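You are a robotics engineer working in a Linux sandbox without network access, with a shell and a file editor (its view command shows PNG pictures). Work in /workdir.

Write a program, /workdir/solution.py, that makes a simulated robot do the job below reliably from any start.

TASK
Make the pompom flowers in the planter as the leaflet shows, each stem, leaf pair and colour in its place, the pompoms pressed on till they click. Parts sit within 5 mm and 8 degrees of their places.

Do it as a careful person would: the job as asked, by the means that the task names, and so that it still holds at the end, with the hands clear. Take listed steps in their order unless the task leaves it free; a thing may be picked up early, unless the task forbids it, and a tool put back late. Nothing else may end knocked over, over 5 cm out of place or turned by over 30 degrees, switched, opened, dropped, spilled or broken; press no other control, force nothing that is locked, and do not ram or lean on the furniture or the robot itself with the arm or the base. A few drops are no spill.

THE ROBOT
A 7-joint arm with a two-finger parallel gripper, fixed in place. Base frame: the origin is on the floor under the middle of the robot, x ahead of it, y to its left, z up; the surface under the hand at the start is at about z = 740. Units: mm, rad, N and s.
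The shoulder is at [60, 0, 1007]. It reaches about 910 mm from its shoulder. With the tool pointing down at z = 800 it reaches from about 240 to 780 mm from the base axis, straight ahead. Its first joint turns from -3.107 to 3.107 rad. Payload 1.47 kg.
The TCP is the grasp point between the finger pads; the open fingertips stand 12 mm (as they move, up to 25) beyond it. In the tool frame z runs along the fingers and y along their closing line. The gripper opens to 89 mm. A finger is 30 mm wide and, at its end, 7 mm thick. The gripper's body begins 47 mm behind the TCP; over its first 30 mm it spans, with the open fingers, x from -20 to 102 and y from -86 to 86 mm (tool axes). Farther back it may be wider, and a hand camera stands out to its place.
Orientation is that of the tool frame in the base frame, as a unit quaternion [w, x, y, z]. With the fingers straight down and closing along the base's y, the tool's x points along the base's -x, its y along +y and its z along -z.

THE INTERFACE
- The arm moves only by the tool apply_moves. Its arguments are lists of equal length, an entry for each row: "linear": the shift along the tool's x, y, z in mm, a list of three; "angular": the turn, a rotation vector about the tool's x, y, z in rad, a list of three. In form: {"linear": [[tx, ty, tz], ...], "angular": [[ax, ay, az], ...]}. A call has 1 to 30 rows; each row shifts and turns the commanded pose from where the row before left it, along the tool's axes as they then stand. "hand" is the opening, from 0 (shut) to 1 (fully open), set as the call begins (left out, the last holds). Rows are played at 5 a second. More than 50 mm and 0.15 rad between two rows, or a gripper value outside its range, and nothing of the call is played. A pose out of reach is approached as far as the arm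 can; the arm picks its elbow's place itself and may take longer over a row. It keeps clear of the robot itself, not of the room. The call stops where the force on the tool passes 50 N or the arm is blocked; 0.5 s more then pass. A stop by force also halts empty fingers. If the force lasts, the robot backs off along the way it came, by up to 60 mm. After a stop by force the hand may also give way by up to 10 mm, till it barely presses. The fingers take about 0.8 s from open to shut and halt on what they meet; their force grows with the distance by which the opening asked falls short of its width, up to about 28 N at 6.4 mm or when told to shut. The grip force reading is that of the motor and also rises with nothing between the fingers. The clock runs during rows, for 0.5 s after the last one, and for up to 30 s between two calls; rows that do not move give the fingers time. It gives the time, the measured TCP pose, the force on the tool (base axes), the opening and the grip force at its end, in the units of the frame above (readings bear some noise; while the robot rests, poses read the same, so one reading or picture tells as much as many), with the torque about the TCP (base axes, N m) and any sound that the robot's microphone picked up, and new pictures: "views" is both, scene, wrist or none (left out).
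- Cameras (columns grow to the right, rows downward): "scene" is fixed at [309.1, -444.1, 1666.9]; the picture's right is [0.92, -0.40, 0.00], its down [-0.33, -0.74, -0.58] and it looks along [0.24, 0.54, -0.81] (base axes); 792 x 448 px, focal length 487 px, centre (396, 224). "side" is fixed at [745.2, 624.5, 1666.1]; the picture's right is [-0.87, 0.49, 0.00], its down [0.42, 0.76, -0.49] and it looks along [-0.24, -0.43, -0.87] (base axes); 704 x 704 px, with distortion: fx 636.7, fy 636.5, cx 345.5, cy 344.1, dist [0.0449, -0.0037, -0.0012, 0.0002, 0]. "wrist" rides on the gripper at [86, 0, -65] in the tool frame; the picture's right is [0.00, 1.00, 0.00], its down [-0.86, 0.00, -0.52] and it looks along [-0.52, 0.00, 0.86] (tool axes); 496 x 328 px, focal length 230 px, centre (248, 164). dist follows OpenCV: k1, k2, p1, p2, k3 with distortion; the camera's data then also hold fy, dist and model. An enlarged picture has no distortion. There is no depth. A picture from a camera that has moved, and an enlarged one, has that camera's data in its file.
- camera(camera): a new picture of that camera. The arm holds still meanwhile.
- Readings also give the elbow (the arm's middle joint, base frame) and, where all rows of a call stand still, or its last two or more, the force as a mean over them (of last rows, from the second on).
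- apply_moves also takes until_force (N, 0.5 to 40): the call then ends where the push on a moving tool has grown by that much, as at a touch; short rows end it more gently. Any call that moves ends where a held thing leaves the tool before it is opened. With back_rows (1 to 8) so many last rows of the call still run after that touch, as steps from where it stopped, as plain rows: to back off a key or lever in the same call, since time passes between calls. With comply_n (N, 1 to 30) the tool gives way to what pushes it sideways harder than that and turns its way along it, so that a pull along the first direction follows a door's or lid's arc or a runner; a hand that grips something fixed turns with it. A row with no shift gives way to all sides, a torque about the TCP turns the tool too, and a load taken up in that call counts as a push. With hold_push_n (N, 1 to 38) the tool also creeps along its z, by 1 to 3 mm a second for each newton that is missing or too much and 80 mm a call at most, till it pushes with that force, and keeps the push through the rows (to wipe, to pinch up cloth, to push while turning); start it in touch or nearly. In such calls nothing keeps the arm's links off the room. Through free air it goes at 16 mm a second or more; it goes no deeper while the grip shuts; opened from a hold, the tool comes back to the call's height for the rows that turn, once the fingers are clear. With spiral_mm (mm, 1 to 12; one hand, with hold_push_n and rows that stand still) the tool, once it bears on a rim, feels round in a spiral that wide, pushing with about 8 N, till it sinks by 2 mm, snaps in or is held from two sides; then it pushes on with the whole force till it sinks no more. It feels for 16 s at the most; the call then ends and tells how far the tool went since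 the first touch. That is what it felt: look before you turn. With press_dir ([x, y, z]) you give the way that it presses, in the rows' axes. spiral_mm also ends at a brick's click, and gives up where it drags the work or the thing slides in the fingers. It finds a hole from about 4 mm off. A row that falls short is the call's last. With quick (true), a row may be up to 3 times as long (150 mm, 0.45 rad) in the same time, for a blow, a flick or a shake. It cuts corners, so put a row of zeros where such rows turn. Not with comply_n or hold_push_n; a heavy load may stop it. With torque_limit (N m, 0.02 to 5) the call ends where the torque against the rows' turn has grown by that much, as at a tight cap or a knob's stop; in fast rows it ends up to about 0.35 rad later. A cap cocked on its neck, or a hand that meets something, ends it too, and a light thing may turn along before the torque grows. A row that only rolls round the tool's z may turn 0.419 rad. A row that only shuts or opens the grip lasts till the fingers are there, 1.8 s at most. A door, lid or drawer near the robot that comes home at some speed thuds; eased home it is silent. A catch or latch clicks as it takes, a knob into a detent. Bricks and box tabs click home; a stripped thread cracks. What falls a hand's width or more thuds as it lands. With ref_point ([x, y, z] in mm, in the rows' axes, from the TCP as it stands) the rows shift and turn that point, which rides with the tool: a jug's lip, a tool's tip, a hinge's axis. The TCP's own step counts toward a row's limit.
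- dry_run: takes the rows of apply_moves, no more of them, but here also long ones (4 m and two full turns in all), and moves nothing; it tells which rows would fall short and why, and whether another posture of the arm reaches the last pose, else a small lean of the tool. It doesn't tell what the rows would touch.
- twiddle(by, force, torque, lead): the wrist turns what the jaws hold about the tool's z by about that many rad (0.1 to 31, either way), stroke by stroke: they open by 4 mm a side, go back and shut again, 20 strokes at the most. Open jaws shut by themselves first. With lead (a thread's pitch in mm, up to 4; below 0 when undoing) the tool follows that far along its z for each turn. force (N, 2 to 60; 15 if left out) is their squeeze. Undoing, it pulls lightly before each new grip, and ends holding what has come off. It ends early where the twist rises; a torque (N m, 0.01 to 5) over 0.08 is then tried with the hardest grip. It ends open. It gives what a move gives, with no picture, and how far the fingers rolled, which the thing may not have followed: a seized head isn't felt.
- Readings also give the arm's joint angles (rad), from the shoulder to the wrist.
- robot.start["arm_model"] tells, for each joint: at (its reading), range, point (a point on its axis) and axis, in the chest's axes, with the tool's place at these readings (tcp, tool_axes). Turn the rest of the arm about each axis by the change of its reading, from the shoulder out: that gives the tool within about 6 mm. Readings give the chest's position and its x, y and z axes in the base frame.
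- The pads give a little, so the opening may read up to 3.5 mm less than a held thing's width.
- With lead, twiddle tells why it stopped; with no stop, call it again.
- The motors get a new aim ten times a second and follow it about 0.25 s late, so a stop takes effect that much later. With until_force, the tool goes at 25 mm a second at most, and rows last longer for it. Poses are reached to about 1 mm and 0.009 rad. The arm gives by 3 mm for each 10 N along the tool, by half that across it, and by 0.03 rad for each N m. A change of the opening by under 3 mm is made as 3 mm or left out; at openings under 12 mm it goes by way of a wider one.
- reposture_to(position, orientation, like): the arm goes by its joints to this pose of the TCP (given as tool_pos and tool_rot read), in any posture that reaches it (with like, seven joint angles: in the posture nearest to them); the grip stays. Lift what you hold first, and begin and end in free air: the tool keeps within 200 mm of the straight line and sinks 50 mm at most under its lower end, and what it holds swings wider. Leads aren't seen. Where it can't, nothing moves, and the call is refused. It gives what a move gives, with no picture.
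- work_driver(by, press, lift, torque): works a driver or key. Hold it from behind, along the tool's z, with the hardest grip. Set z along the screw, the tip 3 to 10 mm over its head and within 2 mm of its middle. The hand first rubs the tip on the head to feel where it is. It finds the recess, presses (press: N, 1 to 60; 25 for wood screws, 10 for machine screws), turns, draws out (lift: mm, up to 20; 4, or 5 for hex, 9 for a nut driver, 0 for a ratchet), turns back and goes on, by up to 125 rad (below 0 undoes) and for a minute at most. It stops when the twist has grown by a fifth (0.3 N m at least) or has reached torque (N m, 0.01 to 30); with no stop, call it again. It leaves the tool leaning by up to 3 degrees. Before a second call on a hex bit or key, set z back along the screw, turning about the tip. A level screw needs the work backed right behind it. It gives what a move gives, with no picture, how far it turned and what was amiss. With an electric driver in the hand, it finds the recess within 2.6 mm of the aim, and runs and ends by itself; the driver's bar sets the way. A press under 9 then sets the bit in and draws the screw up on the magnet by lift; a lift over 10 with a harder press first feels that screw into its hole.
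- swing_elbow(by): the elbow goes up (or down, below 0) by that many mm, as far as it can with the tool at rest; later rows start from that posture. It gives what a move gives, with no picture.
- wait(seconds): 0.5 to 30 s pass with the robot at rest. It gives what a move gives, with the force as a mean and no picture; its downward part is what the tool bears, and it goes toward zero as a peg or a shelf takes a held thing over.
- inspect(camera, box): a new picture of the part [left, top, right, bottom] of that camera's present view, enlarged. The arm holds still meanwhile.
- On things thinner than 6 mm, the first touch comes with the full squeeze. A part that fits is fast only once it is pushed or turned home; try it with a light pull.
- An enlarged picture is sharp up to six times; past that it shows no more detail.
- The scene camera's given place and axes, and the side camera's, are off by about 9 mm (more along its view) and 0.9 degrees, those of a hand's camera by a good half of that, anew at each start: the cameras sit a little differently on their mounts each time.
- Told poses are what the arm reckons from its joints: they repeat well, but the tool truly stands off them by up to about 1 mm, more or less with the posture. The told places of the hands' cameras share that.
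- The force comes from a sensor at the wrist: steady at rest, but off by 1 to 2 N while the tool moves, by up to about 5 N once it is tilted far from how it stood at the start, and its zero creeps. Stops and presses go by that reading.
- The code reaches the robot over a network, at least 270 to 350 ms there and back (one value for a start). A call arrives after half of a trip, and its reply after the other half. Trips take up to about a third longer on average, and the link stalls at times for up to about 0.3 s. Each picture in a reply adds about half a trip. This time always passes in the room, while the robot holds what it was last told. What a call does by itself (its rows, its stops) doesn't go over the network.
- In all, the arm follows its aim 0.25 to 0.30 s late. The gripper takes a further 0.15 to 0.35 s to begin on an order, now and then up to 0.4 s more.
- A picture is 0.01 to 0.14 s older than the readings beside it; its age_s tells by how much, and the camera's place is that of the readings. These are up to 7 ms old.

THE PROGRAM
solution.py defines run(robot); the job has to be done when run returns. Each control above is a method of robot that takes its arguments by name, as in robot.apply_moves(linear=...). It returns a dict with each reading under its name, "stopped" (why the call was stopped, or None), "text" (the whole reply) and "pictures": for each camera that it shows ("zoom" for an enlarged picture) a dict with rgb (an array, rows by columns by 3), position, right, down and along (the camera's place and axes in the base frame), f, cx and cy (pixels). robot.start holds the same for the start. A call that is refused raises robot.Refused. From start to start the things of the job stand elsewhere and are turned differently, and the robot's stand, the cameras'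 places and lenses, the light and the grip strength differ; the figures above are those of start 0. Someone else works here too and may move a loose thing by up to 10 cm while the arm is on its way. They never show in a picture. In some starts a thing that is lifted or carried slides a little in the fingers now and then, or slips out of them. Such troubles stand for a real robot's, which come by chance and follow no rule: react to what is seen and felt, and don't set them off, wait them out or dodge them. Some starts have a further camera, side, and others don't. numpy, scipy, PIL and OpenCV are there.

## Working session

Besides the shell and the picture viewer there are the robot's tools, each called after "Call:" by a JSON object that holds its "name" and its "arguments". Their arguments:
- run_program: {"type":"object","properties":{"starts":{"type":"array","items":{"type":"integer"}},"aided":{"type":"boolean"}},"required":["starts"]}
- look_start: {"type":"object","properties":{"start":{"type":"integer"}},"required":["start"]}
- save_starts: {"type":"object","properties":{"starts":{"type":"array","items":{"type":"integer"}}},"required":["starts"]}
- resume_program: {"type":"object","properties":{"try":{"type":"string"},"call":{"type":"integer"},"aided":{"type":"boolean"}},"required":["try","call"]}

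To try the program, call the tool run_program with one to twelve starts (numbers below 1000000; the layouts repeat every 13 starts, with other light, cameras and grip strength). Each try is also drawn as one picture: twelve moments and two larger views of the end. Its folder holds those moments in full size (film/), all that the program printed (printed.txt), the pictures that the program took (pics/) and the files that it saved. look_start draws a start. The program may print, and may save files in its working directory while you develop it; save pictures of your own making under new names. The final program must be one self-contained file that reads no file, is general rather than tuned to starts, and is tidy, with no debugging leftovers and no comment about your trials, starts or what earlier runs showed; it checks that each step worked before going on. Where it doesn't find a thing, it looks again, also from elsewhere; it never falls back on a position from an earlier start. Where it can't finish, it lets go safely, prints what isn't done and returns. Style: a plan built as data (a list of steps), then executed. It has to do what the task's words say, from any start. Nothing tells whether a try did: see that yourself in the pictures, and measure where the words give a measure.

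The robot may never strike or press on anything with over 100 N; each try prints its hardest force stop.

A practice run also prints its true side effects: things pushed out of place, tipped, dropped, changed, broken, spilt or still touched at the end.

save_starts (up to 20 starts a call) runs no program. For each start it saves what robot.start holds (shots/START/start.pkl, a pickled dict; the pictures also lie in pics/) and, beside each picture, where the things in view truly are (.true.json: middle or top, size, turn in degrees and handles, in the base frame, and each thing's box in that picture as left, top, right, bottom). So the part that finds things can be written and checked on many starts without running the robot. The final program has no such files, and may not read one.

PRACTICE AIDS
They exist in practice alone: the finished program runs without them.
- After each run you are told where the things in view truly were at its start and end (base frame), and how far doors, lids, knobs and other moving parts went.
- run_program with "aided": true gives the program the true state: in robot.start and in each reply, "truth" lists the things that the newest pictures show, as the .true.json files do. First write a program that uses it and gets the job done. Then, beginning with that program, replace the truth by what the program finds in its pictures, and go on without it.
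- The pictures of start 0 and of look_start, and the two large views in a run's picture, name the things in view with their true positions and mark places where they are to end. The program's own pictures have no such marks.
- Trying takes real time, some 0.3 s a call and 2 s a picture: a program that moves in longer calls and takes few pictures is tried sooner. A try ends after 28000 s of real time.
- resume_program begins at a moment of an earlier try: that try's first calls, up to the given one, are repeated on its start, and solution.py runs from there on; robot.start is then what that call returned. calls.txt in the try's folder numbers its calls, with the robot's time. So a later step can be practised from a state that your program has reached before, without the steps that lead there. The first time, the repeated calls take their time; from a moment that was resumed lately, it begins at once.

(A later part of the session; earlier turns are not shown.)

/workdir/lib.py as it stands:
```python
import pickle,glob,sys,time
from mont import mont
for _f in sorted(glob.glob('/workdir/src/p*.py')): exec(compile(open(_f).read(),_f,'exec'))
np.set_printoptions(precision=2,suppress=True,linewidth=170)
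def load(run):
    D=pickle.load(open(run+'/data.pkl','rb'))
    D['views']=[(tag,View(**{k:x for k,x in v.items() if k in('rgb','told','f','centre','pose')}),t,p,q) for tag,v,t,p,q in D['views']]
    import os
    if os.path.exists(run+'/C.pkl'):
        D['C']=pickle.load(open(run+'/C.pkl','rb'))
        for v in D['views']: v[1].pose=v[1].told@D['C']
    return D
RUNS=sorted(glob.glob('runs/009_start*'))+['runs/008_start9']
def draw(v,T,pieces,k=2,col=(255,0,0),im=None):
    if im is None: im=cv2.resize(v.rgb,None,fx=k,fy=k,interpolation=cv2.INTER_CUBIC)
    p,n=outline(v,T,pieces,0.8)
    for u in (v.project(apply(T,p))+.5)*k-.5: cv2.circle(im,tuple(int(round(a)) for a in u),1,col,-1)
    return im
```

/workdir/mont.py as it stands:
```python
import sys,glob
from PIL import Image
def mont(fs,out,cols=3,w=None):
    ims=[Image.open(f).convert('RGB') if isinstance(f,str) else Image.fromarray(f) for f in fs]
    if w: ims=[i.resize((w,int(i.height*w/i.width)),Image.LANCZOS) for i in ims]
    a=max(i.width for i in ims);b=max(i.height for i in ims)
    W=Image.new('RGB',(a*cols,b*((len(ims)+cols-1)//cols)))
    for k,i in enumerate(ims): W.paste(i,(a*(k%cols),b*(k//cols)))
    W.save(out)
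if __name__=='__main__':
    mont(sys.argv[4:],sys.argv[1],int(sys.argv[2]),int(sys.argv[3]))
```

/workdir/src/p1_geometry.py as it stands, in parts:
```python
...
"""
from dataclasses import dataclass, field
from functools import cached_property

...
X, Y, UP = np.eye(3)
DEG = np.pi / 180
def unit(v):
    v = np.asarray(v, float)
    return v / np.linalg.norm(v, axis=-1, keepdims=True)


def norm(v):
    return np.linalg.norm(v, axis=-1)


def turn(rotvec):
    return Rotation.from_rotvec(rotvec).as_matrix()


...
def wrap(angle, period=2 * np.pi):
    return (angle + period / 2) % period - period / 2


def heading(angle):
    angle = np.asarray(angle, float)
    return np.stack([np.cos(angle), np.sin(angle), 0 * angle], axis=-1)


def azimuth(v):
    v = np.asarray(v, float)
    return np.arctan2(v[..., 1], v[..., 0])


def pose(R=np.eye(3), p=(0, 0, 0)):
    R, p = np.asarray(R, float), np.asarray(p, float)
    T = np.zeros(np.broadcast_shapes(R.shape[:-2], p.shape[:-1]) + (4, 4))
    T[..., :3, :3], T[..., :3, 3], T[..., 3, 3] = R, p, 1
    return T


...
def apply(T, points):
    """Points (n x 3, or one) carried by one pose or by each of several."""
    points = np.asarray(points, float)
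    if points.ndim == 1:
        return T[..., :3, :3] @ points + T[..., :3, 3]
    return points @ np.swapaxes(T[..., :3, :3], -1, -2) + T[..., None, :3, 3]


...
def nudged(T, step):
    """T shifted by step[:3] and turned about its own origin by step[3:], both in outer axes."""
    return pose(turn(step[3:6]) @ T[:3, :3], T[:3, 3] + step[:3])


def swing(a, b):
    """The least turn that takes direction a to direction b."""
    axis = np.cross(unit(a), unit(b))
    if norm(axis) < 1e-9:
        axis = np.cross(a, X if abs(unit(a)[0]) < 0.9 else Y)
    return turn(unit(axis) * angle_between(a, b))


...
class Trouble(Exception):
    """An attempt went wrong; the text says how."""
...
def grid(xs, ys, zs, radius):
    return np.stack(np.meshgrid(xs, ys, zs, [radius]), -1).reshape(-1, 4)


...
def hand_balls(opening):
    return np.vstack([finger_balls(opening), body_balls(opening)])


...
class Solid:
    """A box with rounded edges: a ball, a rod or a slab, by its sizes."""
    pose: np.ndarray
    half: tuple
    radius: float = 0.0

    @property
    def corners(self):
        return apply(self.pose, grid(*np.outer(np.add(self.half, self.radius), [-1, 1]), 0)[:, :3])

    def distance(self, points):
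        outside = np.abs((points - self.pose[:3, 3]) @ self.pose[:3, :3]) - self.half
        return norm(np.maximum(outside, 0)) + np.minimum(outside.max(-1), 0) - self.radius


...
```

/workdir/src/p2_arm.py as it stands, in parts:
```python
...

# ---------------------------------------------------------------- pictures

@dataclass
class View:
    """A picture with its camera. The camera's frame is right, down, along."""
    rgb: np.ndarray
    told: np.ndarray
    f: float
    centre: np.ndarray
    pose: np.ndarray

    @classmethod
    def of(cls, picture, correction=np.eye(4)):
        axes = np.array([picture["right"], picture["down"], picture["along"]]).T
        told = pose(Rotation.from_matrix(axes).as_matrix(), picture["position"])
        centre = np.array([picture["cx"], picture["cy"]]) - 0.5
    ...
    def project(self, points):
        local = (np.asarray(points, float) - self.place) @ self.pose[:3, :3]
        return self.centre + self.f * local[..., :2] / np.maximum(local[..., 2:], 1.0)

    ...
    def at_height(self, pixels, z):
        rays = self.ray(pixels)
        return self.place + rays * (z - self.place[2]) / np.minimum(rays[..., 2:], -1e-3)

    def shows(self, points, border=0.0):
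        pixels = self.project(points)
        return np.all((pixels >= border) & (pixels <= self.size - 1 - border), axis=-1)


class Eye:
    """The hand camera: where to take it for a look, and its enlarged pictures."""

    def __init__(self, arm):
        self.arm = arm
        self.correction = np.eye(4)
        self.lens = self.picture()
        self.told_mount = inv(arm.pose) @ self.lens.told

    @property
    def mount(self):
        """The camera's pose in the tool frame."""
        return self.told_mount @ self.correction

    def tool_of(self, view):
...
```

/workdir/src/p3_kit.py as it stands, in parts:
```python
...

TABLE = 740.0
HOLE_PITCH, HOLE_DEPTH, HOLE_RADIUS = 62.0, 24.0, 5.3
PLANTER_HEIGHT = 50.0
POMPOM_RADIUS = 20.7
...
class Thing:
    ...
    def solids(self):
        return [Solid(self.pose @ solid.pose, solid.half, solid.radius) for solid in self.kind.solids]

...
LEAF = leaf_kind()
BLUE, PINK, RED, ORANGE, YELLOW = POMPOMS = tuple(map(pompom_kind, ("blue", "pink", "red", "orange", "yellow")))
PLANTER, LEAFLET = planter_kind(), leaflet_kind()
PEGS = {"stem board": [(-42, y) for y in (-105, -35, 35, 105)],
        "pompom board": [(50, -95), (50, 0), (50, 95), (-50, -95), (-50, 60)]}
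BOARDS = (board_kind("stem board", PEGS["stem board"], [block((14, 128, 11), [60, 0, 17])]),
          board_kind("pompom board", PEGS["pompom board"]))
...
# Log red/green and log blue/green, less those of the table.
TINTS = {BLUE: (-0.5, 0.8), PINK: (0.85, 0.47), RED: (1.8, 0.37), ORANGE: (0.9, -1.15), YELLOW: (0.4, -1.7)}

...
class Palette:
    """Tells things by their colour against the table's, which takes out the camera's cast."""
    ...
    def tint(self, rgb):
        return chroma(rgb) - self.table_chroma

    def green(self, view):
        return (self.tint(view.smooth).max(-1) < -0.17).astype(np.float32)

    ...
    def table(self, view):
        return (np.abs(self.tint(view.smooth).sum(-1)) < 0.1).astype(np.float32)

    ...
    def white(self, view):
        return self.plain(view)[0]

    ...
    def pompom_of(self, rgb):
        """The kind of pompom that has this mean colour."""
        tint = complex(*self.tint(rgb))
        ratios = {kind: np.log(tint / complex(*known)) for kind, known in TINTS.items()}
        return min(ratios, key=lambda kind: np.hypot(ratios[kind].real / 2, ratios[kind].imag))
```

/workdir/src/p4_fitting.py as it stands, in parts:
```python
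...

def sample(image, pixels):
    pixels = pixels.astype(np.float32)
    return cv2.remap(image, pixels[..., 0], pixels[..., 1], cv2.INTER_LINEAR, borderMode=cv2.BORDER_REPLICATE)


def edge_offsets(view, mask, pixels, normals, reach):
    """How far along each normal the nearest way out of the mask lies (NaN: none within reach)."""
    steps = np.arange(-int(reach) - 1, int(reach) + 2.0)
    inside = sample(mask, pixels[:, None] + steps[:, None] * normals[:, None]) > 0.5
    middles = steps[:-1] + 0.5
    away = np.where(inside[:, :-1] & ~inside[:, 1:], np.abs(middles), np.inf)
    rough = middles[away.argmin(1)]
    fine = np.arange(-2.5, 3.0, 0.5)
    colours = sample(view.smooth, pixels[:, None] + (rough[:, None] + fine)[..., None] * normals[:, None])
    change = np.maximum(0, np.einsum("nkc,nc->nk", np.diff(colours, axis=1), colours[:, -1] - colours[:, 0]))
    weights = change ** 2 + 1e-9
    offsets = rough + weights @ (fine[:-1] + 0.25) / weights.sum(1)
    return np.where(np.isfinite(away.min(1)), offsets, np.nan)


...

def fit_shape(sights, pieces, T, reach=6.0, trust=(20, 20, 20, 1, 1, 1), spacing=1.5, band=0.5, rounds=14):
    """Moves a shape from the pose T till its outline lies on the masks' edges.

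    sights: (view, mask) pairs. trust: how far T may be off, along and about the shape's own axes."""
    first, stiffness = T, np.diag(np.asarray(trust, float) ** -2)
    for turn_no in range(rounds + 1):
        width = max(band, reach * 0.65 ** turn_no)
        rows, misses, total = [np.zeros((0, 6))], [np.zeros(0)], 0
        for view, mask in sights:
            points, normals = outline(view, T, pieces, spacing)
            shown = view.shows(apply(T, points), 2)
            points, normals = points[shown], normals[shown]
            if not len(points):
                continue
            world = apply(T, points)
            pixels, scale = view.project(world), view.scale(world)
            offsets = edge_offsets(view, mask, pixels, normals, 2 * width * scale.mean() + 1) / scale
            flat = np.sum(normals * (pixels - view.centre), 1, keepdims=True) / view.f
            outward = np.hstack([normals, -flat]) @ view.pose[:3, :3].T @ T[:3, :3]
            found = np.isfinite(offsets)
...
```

```bash
cd /workdir && python - <<'EOF'
s=open('src/p3_kit.py').read()
s=s.replace("TINTS = {BLUE: (-0.5, 0.8), PINK: (0.85, 0.47), RED: (1.8, 0.37), ORANGE: (0.9, -1.15), YELLOW: (0.4, -1.7)}","TINTS = {BLUE: (-0.46, 0.81), PINK: (0.84, 0.46), RED: (1.8, 0.35), ORANGE: (0.86, -1.08), YELLOW: (0.42, -1.58)}")
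open('src/p3_kit.py','w').write(s)
s=open('src/p2_arm.py').read()
s=s.replace('''    pose: np.ndarray

    @classmethod''','''    pose: np.ndarray
    blind: np.ndarray = None    # where the hand and its load hide the table

    @classmethod''')
s=s.replace('''        pixels = self.project(points)
        return np.all((pixels >= border) & (pixels <= self.size - 1 - border), axis=-1)
''','''        pixels = self.project(points)
        inside = np.all((pixels >= border) & (pixels <= self.size - 1 - border), axis=-1)
        return inside if self.blind is None else inside & (sample(self.blind, pixels) < 0.5)

    def hidden(self, points, solids):
        """Which of the points lie in or behind one of the solids."""
        towards = unit(self.place - points)
        way = points + np.multiply.outer([0, 12, 28, 50, 80, 120], towards)
        return np.any([np.zeros(way.shape[1:-1], bool)] + [solid.distance(way).min(0) < 0 for solid in solids], 0)

    def blot(self, balls):
        """A mask of the balls (base frame) as this picture would show them."""
        mask = np.zeros(self.rgb.shape[:2], np.float32)
        balls = balls[(balls[:, :3] - self.place) @ self.pose[:3, 2] > 30]
        for pixel, radius in zip(self.project(balls[:, :3]), balls[:, 3] * self.scale(balls[:, :3])):
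            cv2.circle(mask, tuple(int(round(v)) for v in pixel), int(radius + 1), 1, -1)
        return mask
''')
s=s.replace('''# ---------------------------------------------------------------- pictures

''','''# ---------------------------------------------------------------- pictures

def sample(image, pixels):
    """The image's values at the pixels, interpolated."""
    flat = np.asarray(pixels, np.float32).reshape(-1, 2)
    rows = np.resize(flat, (len(flat) // 1024 + 1, min(max(len(flat), 1), 1024), 2))
    values = cv2.remap(image, rows, None, cv2.INTER_LINEAR, borderMode=cv2.BORDER_REPLICATE)
    return values.reshape(-1, *image.shape[2:])[:len(flat)].reshape(np.shape(pixels)[:-1] + image.shape[2:])


def carried(T, balls):
    return np.hstack([apply(T, balls[:, :3]), balls[:, 3:]])


''')
open('src/p2_arm.py','w').write(s)
s=open('src/p4_fitting.py').read()
a=s.index('def sample(');b=s.index('def edge_offsets')
s=s[:a]+s[b:]
s=s.replace('''def fit_shape(sights, pieces, T, reach=6.0, trust=(20, 20, 20, 1, 1, 1), spacing=1.5, band=0.5, rounds=14):
    """Moves a shape from the pose T till its outline lies on the masks' edges.

    sights: (view, mask) pairs. trust: how far T may be off, along and about the shape's own axes."""''','''def fit_shape(sights, pieces, T, reach=6.0, trust=(20, 20, 20, 1, 1, 1), spacing=1.5, band=0.5, rounds=12,
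              blockers=()):
    """Moves a shape from the pose T till its outline lies on the masks' edges.

    sights: (view, mask) pairs. trust: how far T may be off, along and about the shape's own axes.
    An edge is first sought within reach and in the end within band; blockers may hide it."""''')
s=s.replace('''            shown = view.shows(apply(T, points), 2)
''','''            shown = view.shows(apply(T, points), 2) & ~view.hidden(apply(T, points), blockers)
''')
open('src/p4_fitting.py','w').write(s)
EOF
cat > src/p5_finding.py <<'EOF'


# ---------------------------------------------------------------- finding the large things

CELL = 5.0
CELLS = np.stack(np.meshgrid(np.arange(150, 1150, CELL), np.arange(-950, 950, CELL), [0], indexing="ij"), -1)[:, :, 0]
ON_THE_TABLE = np.array([1, 1, 1e-3, 1e-5, 1e-5, 0.01]) * 15     # trust: a shift and a turn about z


def top_down(sights, z):
    """For each sight, its mask as seen on the cells at a height, and the weight to give it."""
    cells = CELLS + z * UP
    values = np.array([sample(mask, view.project(cells)) for view, mask in sights])
    return values, np.array([view.shows(cells) * view.scale(cells) ** 2 for view, _ in sights])


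def mean_map(sights, z):
    values, weights = top_down(sights, z)
    return ((values * weights).sum(0) + 0.005) / (weights.sum(0) + 0.01)


def best_rectangle(chart, half, yaws, z, back=np.inf):
    """Where on the chart a rectangle stands out most from the strip round it, and by how much.
    The strip is left out beyond back along the rectangle's x."""
    span = np.ceil((np.hypot(*half) + 20) / CELL) * CELL
    offsets = np.stack(np.meshgrid(*[np.arange(-span, span + 1, CELL)] * 2, [0], indexing="ij"), -1)[:, :, 0]
    within_reach = (CELLS[..., 0] > 300) & (norm(CELLS) < 1050)
    best = (-np.inf, None)
    for yaw in yaws:
        R = turn(yaw * UP)
        gap = Solid(pose(R), (*half, 1e3)).distance(offsets)
        inside, strip = gap < -3, (gap > 4) & (gap < 20) & (offsets @ R[:, 0] < back)
        pattern = inside / inside.sum() - strip / strip.sum()
        scores = cv2.filter2D(chart.astype(np.float32), -1, pattern.astype(np.float32)) * within_reach
        cell = np.unravel_index(scores.argmax(), scores.shape)
        best = max(best, (scores[cell], pose(R, CELLS[cell] + z * UP)), key=lambda b: b[0])
    return best


def fit_large(kind, sights, T, reach=14.0):
    return fit_shape(sights, kind.pieces, T, reach, ON_THE_TABLE, spacing=6, band=2)


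def find_planter(views, palette):
    sights = [(view, palette.white(view)) for view in views]
    top = TABLE + PLANTER_HEIGHT
    score, T = best_rectangle(mean_map(sights, top), (155, 41), np.arange(0, 180, 3) * DEG, top)
    return fit_large(PLANTER, sights, T).pose if score > 0.4 else None


def peg_contrast(kind, T, sights):
    """How much lighter the board is where that kind of board has its pegs."""
    ring = heading(np.arange(12) * 30 * DEG)
    contrasts = [0.0]
    for x, y in PEGS[kind.name]:
        spots = apply(T, np.vstack([2.5 * ring + 13 * UP, 15 * ring + 6 * UP]) + [x, y, 0])
        for view, wood in sights:
            pixels = view.project(spots)
            if view.shows(spots).all() and sample(wood, pixels).mean() > 0.8 and view.scale(spots[0]) > 0.4:
                light = np.log(sample(view.smooth, pixels).mean(-1) + 4)
                contrasts.append(np.clip(light[:12].mean() - np.median(light[12:]), -0.05, 0.35))
    return np.mean(contrasts)


def find_boards(views, palette):
    sights = [(view, palette.wood(view)) for view in views]
    chart = mean_map([(view, (1 + wood - palette.table(view)) / 2) for view, wood in sights], TABLE + 6)
    boards = []
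    for _ in BOARDS:
        score, T = best_rectangle(chart, (105, 145), np.arange(0, 180, 3) * DEG, TABLE)
        if score < 0.45:
            break
        T = fit_large(BOARDS[0], sights, T).pose
        choices = [Thing(kind, T @ pose(turn(yaw * UP))) for kind in BOARDS for yaw in (0, np.pi)]
        boards.append(max(choices, key=lambda board: peg_contrast(board.kind, board.pose, sights)))
        chart[boards[-1].distance(CELLS + TABLE * UP) < 5] = 0.2
    return boards


def chart_table(views, palette):
    """The cells that some picture shows as bare table."""
    values, weights = top_down([(view, palette.table(view)) for view in views], TABLE)
    bare = ndimage.binary_opening(((values > 0.9) & (weights > 0)).any(0), iterations=2)
    labels, _ = ndimage.label(bare)
    return bare & (np.bincount(labels.ravel())[labels] > 400)


def find_leaflet(views, palette, bare):
    chart = np.where(bare, 0, mean_map([(view, palette.white(view)) for view in views], TABLE))
    score, T = best_rectangle(chart, (60, 210), np.arange(-60, 61, 2) * DEG, TABLE, back=30)
    return [Thing(LEAFLET, T @ pose(p=[-60, 0, 0]))] if score > 0.45 else []


def find_walls(bare):
    """Walls are taken to stand along the table's far edge and its two ends."""
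    middle, size, angle = cv2.minAreaRect(CELLS[bare][:, :2].astype(np.float32))
    walls = []
    for k in range(4):
        R = turn((angle + 90 * k) * DEG * UP)
        if R[0, 0] > -0.7:
            walls.append(Solid(pose(R, np.r_[middle, TABLE] + (size[k % 2] / 2 + 200) * R[:, 0]), (200, 2000, 2000)))
    return walls


# ---------------------------------------------------------------- the planter's holes

def find_hole(view, palette, place, reach):
    """The pixel of the middle of the dark hole nearest to a place on the planter, or None."""
    scale, pixel = view.scale(place), view.project(place)
    span = (reach + 2 * HOLE_RADIUS) * scale
    fine = max(1.0, 5 / scale)
    offsets = np.stack(np.meshgrid(*[np.arange(-span, span, 1 / fine)] * 2), -1)
    light = sample(view.rgb.mean(-1).astype(np.float32), pixel + offsets)
    dark = (light < 0.62 * np.percentile(light, 70)) & (sample(palette.green(view), pixel + offsets) < 0.5)
    labels, count = ndimage.label(ndimage.binary_fill_holes(ndimage.binary_opening(dark, iterations=2)))
    area = np.pi * (HOLE_RADIUS * scale * fine) ** 2 * -view.ray(pixel)[2]
    found = []
    for label in range(1, count + 1):
        blob = labels == label
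        if 0.55 * area < blob.sum() < 1.5 * area and blob[1:-1, 1:-1].sum() == blob.sum():
            middle = offsets[blob].mean(0)
            if norm(offsets[blob] - middle).max() < 1.35 * HOLE_RADIUS * scale:
                found.append(pixel + middle)
    found = [spot for spot in found if view.shows(view.at_height(spot, place[2]), 0.9 * HOLE_RADIUS * scale)]
    return min(found, key=lambda spot: norm(spot - pixel), default=None)


def hole_rim(planter, hole):
    """Where a hole (-2 to 2) turns dark, just under its chamfer."""
    return apply(planter, [HOLE_PITCH * hole, 0, -0.8])


def calibrate(views, palette, planter):
    """The camera's true pose in its told one and the planter's pose, from the holes in the views."""
    seen = [(view, hole, find_hole(view, palette, hole_rim(planter, hole), 20))
            for view in views for hole in range(-2, 3)]
    seen = [sighting for sighting in seen if sighting[2] is not None]
    if len(seen) < 14:
        raise Trouble("too few of the planter's holes are seen")

    def poses(x):
        return pose(turn(x[3:6]), x[:3]), nudged(planter, np.r_[x[6:9], 0, 0, x[9]])

    def misses(x):
        correction, place = poses(x)
        rows = [x[:9] / [40, 40, 80, 0.06, 0.06, 0.06, 100, 100, 2.5]]
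        for view, hole, pixel in seen:
            rim, true = hole_rim(place, hole), replace(view, pose=view.told @ correction)
            rows.append((true.project(rim) - pixel) / true.scale(rim))
        return np.concatenate(rows)

    sizes = [1, 1, 1, 0.005, 0.005, 0.005, 1, 1, 1, 0.01]
    result = least_squares(misses, np.zeros(10), x_scale=sizes, loss="soft_l1", f_scale=0.3)
    if np.median(np.abs(result.fun)) > 0.5:
        raise Trouble("the planter's holes don't agree between the pictures")
    return poses(result.x)


# ---------------------------------------------------------------- finding pompoms

BALL_ONLY = (20, 20, 20, 1e-5, 1e-5, 1e-5)


def disc(view, centre, radius):
    return view.blot(np.array([[*centre, radius]])) > 0


def spot_pompoms(view, palette, height):
    """Kind and rough middle of each pompom in one picture, were it at about that height."""
    vivid = palette.vivid(view)
    if view.blind is not None:
        vivid = vivid * (view.blind < 0.5)
    whole = ndimage.binary_fill_holes(ndimage.binary_closing(np.pad(vivid, 3), iterations=2))[3:-3, 3:-3]
    depth = ndimage.distance_transform_edt(np.pad(whole, 1))[1:-1, 1:-1]
    spots = []
    while depth.max() > 3:
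        pixel = np.array(np.unravel_index(depth.argmax(), depth.shape)[::-1])
        radius, middle = depth.max(), view.at_height(pixel, height)
        cv2.circle(depth, tuple(int(v) for v in pixel), int(1.5 * radius), 0, -1)
        if 0.6 < radius / view.scale(middle) / POMPOM_RADIUS < 1.7:
            face = disc(view, middle, 0.8 * radius / view.scale(middle)) & (vivid > 0)
            if face.any():
                spots.append((palette.pompom_of(view.rgb[face].mean(0)), middle, radius))
    return spots


def fit_pompom(kind, sights, centre, reach=8.0, trust=BALL_ONLY, blockers=()):
    return fit_shape(sights, kind.pieces, pose(p=centre - kind.middle), reach, trust, 2.5, 1.2, blockers=blockers)


def find_pompoms(views, palette, height, blockers):
    """The pompoms that at least two of the views show, as if they stood upright."""
    sights = [(view, palette.vivid(view)) for view in views]
    spots = [(view, *spot) for view in views for spot in spot_pompoms(view, palette, height)]
    found = []
    for kind in POMPOMS:
        rays = [(view.place, unit(middle - view.place)) for view, seen, middle, _ in spots if seen is kind]
        fits = []
        for (a, along_a), (b, along_b) in combinations(rays, 2):
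            (s, t), *_ = np.linalg.lstsq(np.array([along_a, -along_b]).T, b - a, rcond=None)
            ends = np.array([a + s * along_a, b + t * along_b])
            if norm(ends[0] - ends[1]) < 14 and TABLE + 8 < ends[0, 2] < SKY:
                fits.append(fit_pompom(kind, sights, ends.mean(0), blockers=blockers))
        best = max(fits, key=lambda fit: fit.share, default=None)
        if best and best.share > 0.55:
            found.append(Thing(kind, best.pose))
    return found


def find_socket(view, palette, centre):
    """The way a pompom's socket points, if the picture shows its wooden bead; and the bead's area."""
    scale = view.scale(centre)
    red, blue = np.moveaxis(palette.tint(cv2.GaussianBlur(view.smooth, (0, 0), 0.35 * scale)), -1, 0)
    bead = disc(view, centre, POMPOM_RADIUS - 1.7) & (red > 0.05) & (red < 0.65) & (blue > -0.55) & (blue < 0.08)
    labels, count = ndimage.label(ndimage.binary_closing(bead, iterations=int(scale) + 1))
    if not count:
        return None, 0.0
    blob = ndimage.binary_fill_holes(labels == 1 + np.bincount(labels.ravel())[1:].argmax())
    ray = view.ray(np.argwhere(blob).mean(0)[::-1])
    nearest = view.place + ray * ((centre - view.place) @ ray) - centre
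    return unit(nearest - ray * np.sqrt(max(0, 19.5 ** 2 - nearest @ nearest))), blob.sum() / scale ** 2


# ---------------------------------------------------------------- finding stems and leaves

VOXEL = 3.0


def carve(sights, middle, radius):
    """The points round middle that are green in every sight."""
    span = np.arange(-radius, radius, VOXEL)
    points = grid(middle[0] + span, middle[1] + span, np.arange(TABLE + 1.5, SKY - 30, VOXEL), 0)[:, :3]
    for view, mask in sights:
        points = points[sample(mask, view.project(points)) > 0.3]
        points = points[view.shows(points)]
    return points


def longest_run(cloud, random):
    """The ends of the straight stretch that holds most of the cloud, and which points it holds."""
    best = np.zeros(len(cloud), bool)
    for a, b in cloud[random.integers(len(cloud), size=(150, 2))]:
        if 15 < norm(b - a) < 160:
            along = (cloud - a) @ unit(b - a)
            near = norm(cloud - a - np.outer(along, unit(b - a))) < 9
            order = np.sort(along[near])
            breaks = order[:-1][np.diff(order) > 9] + 1
            held = near & (np.searchsorted(breaks, along) == np.searchsorted(breaks, 0))
            best = held if held.sum() > best.sum() else best
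    if best.sum() < 3:
        return cloud[:2], np.ones(len(cloud), bool)
    middle = cloud[best].mean(0)
    axis = np.linalg.svd(cloud[best] - middle, full_matrices=False)[2][0]
    along = (cloud[best] - middle) @ (axis := axis * np.sign(axis[2] + 1e-9))
    return middle + np.outer([along.min(), along.max()], axis), best


def guesses(ends):
    """Kinds and poses of the green parts that might stretch between two ends, the lower one first."""
    axis, length = unit(ends[1] - ends[0]), norm(ends[1] - ends[0])
    if axis[2] > 0.9:
        kinds = [kind for kind in STEMS if ends[1, 2] - kind.length * axis[2] > TABLE - 8][-1:]
        return [(kind, pose(swing(UP, axis), ends[1] - (kind.length + 2) * axis)) for kind in kinds]
    found = [(kind, pose(swing(UP, way), ends.mean(0) - kind.length / 2 * way))
             for kind in STEMS if -14 < kind.length - length < 22 for way in (axis, -axis)]
    if 28 < length < 110:
        across = unit(np.cross(UP, axis))
        slides = [0] if 52 < length < 76 else [length / 2 - 32, 32 - length / 2]
        for slide, roll in product(slides, np.arange(0, 360, 45) * DEG):
            R = np.array([axis, across, np.cross(axis, across)]).T @ turn(roll * X)
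            found.append((LEAF, pose(R, ends.mean(0) + slide * axis - R @ LEAF.middle)))
    return found


def find_greens(views, palette, middle, radius, known, blockers):
    """The stems and leaf pairs round middle, other than the known ones."""
    sights = [(view, palette.green(view)) for view in views]
    cloud, random, found = carve(sights, middle, radius), np.random.default_rng(0), []
    for thing in known:
        cloud = cloud[thing.distance(cloud) > 7]
    while len(cloud) > 25:
        ends, held = longest_run(cloud, random)
        if held.sum() < 25:
            break
        rough = [(kind, fit_shape(sights, kind.pieces, T, spacing=3, band=0.8, rounds=6))
                 for kind, T in guesses(ends)]
        rough.sort(key=lambda guess: -guess[1].share)
        fits = [(kind, fit_shape(sights, kind.pieces, fit.pose, 2.5, blockers=blockers)) for kind, fit in rough[:2]]
        kind, fit = max(fits, key=lambda guess: guess[1].share, default=(None, None))
        if fit and fit.share > 0.55:
            thing = Thing(kind, fit.pose)
            near = thing.distance(cloud) < 7
            if (near & held).sum() > 15:
                found.append(thing)
                held = near
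        cloud = cloud[~held]
    return found
EOF
sed -i 's/^from dataclasses import dataclass, field/from dataclasses import dataclass, replace/; s/^from functools import cached_property/from functools import cached_property\nfrom itertools import combinations, product/' src/p1_geometry.py
sed -i 's/^TABLE = 740.0/TABLE = 740.0\nSKY = 950.0     # no part of the kit stands higher/' src/p3_kit.py
cat >> lib.py <<'EOF'
def blinded(v,p,opening=89):
    b=hand_balls(opening);b=b[b[:,2]>-50]+[0,0,0,2.5];v.blind=v.blot(carried(p,b));return v
EOF
cat > t11.py <<'EOF'
exec(open('lib.py').read())
ims=[]
for r in RUNS:
    D=load(r);V=[blinded(v,p) for tag,v,t,p,q in D['views'] if tag=='survey'];pal=Palette(V)
    tr={t['name']:t for t in D['truth']}
    t0=time.time()
    for v in V: v.pose=v.told
    P=find_planter(V,pal);e0=P[:3,3]-tr['wooden planter']['centre']
    PV=[v for tag,v,t,p,q in D['views'] if tag=='planter']
    for v in PV: v.pose=v.told
    C,P=calibrate(PV,pal,P)
    for tag,v,*_ in D['views']: v.pose=v.told@C
    o='%s raw%s P%s %.1f'%(r[-3:],e0[:2].round(0),(P[:3,3]-tr['wooden planter']['centre']-[0,0,25]).round(1),wrap(azimuth(P[:3,0])-tr['wooden planter']['yaw']*DEG,np.pi)/DEG)
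    B=find_boards(V,pal)
    for b in B: t=tr[b.kind.name];o+=' %s%s %.1f'%(b.kind.name[0],(b.pose[:2,3]-t['centre'][:2]).round(1),wrap(azimuth(b.pose[:3,0])-t['yaw']*DEG)/DEG)
    bare=chart_table(V,pal);L=find_leaflet(V,pal,bare);W=find_walls(bare)
    o+=' L'+''.join('%s %.0f'%(l.pose[:2,3].round(0),azimuth(l.pose[:3,0])/DEG) for l in L)
    print(o,[int(w.distance(np.array([600,0,800.]))) for w in W],'%.1fs'%(time.time()-t0))
    pickle.dump(C,open(r+'/C.pkl','wb'))
    if r[-1] in '049':
        ims.append(cv2.resize(np.dstack([bare*255]*3).astype(np.uint8),(496,328)))
        for v in V[1::2]:
            im=v.rgb.copy();im[v.blind>0]//=2
            for s in [s for t in B+L for s in t.solids]:
                c=v.project(s.corners).astype(np.int32);cv2.polylines(im,[cv2.convexHull(c)],True,(255,0,0))
            ims.append(im)
mont(ims,'v/a.png',3)
EOF
python t11.py
```

```text
rt0 raw[ 4. -7.] P[-0.7  1.3 -0.4] 0.3 p[-0.2  1.3] 0.2 p[ 46.4 637.9] -34.0 L[800.  48.] 2 [395, 710, 575] 2.2s
rt1 raw[-3. -1.] P[-0.2  0.2 -0.4] 0.7 s[-0.8  1.2] 0.1 p[-0.2 -0. ] 0.1 L[795. -37.] 2 [395, 615, 680] 2.1s
t11 raw[ 4. -1.] P[-0.3 -0.6  0.1] 0.6 p[-0.7 -0.3] 0.7 p[ -5.7 602.4] -7.5 L[800.  73.] 2 [394, 714, 579] 2.1s
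t18 raw[ 2. -3.] P[ 0.6  0.1 -0.7] 0.3 p[1.1 0.9] -0.5 s[ 0.9 -0.1] 0.3 L[790.  65.] 0 [710, 580, 395] 2.1s
rt2 raw[-2.  3.] P[-0.3  0.1  0.1] -0.4 p[-0.9 -0.1] -0.5 p[ -1.3 587.4] -1.1 L[790.  15.] 0 [389, 659, 629] 2.1s
t20 raw[-1. -2.] P[-0.  -1.  -0.2] -0.3 p[ 0.  -0.3] -0.3 p[-14.6 613.7] -169.8 L[795.  75.] 0 [710, 580, 390] 2.0s
t29 raw[ 5. 10.] P[ 0.5  0.6 -0.6] -0.5 p[1.5 1.1] -0.4 s[2.7 0.2] -180.0 L[795. 110.] 0 [394, 764, 529] 2.0s
rt4 raw[ 3. -1.] P[ 1.2  0.7 -0.1] 0.4 p[1.  1.3] 0.2 s[1.4 1.6] -0.3 L[ 795. -135.] 0 [520, 780, 395] 2.0s
rt6 raw[1. 3.] P[ 0.1  0.9 -0.5] -0.1 p[0.4 1.5] -0.1 p[ 23.2 597.4] 5.5 L[790.  70.] 0 [714, 579, 390] 2.0s
rt8 raw[-1.  3.] P[-1.7  1.4 -0.6] 0.0 p[-1.1  2.7] 0.4 p[-21.6 606.9] 2.8 L[775.  95.] 0 [389, 709, 574] 2.0s
rt9 raw[ 5. -0.] P[ 0.9 -0.1 -0. ] 0.1 p[ 1.5 -0.7] 0.1 s[ 1.2 -1.5] 0.5 L[790.  -3.] -2 [394, 614, 679] 1.9s
```

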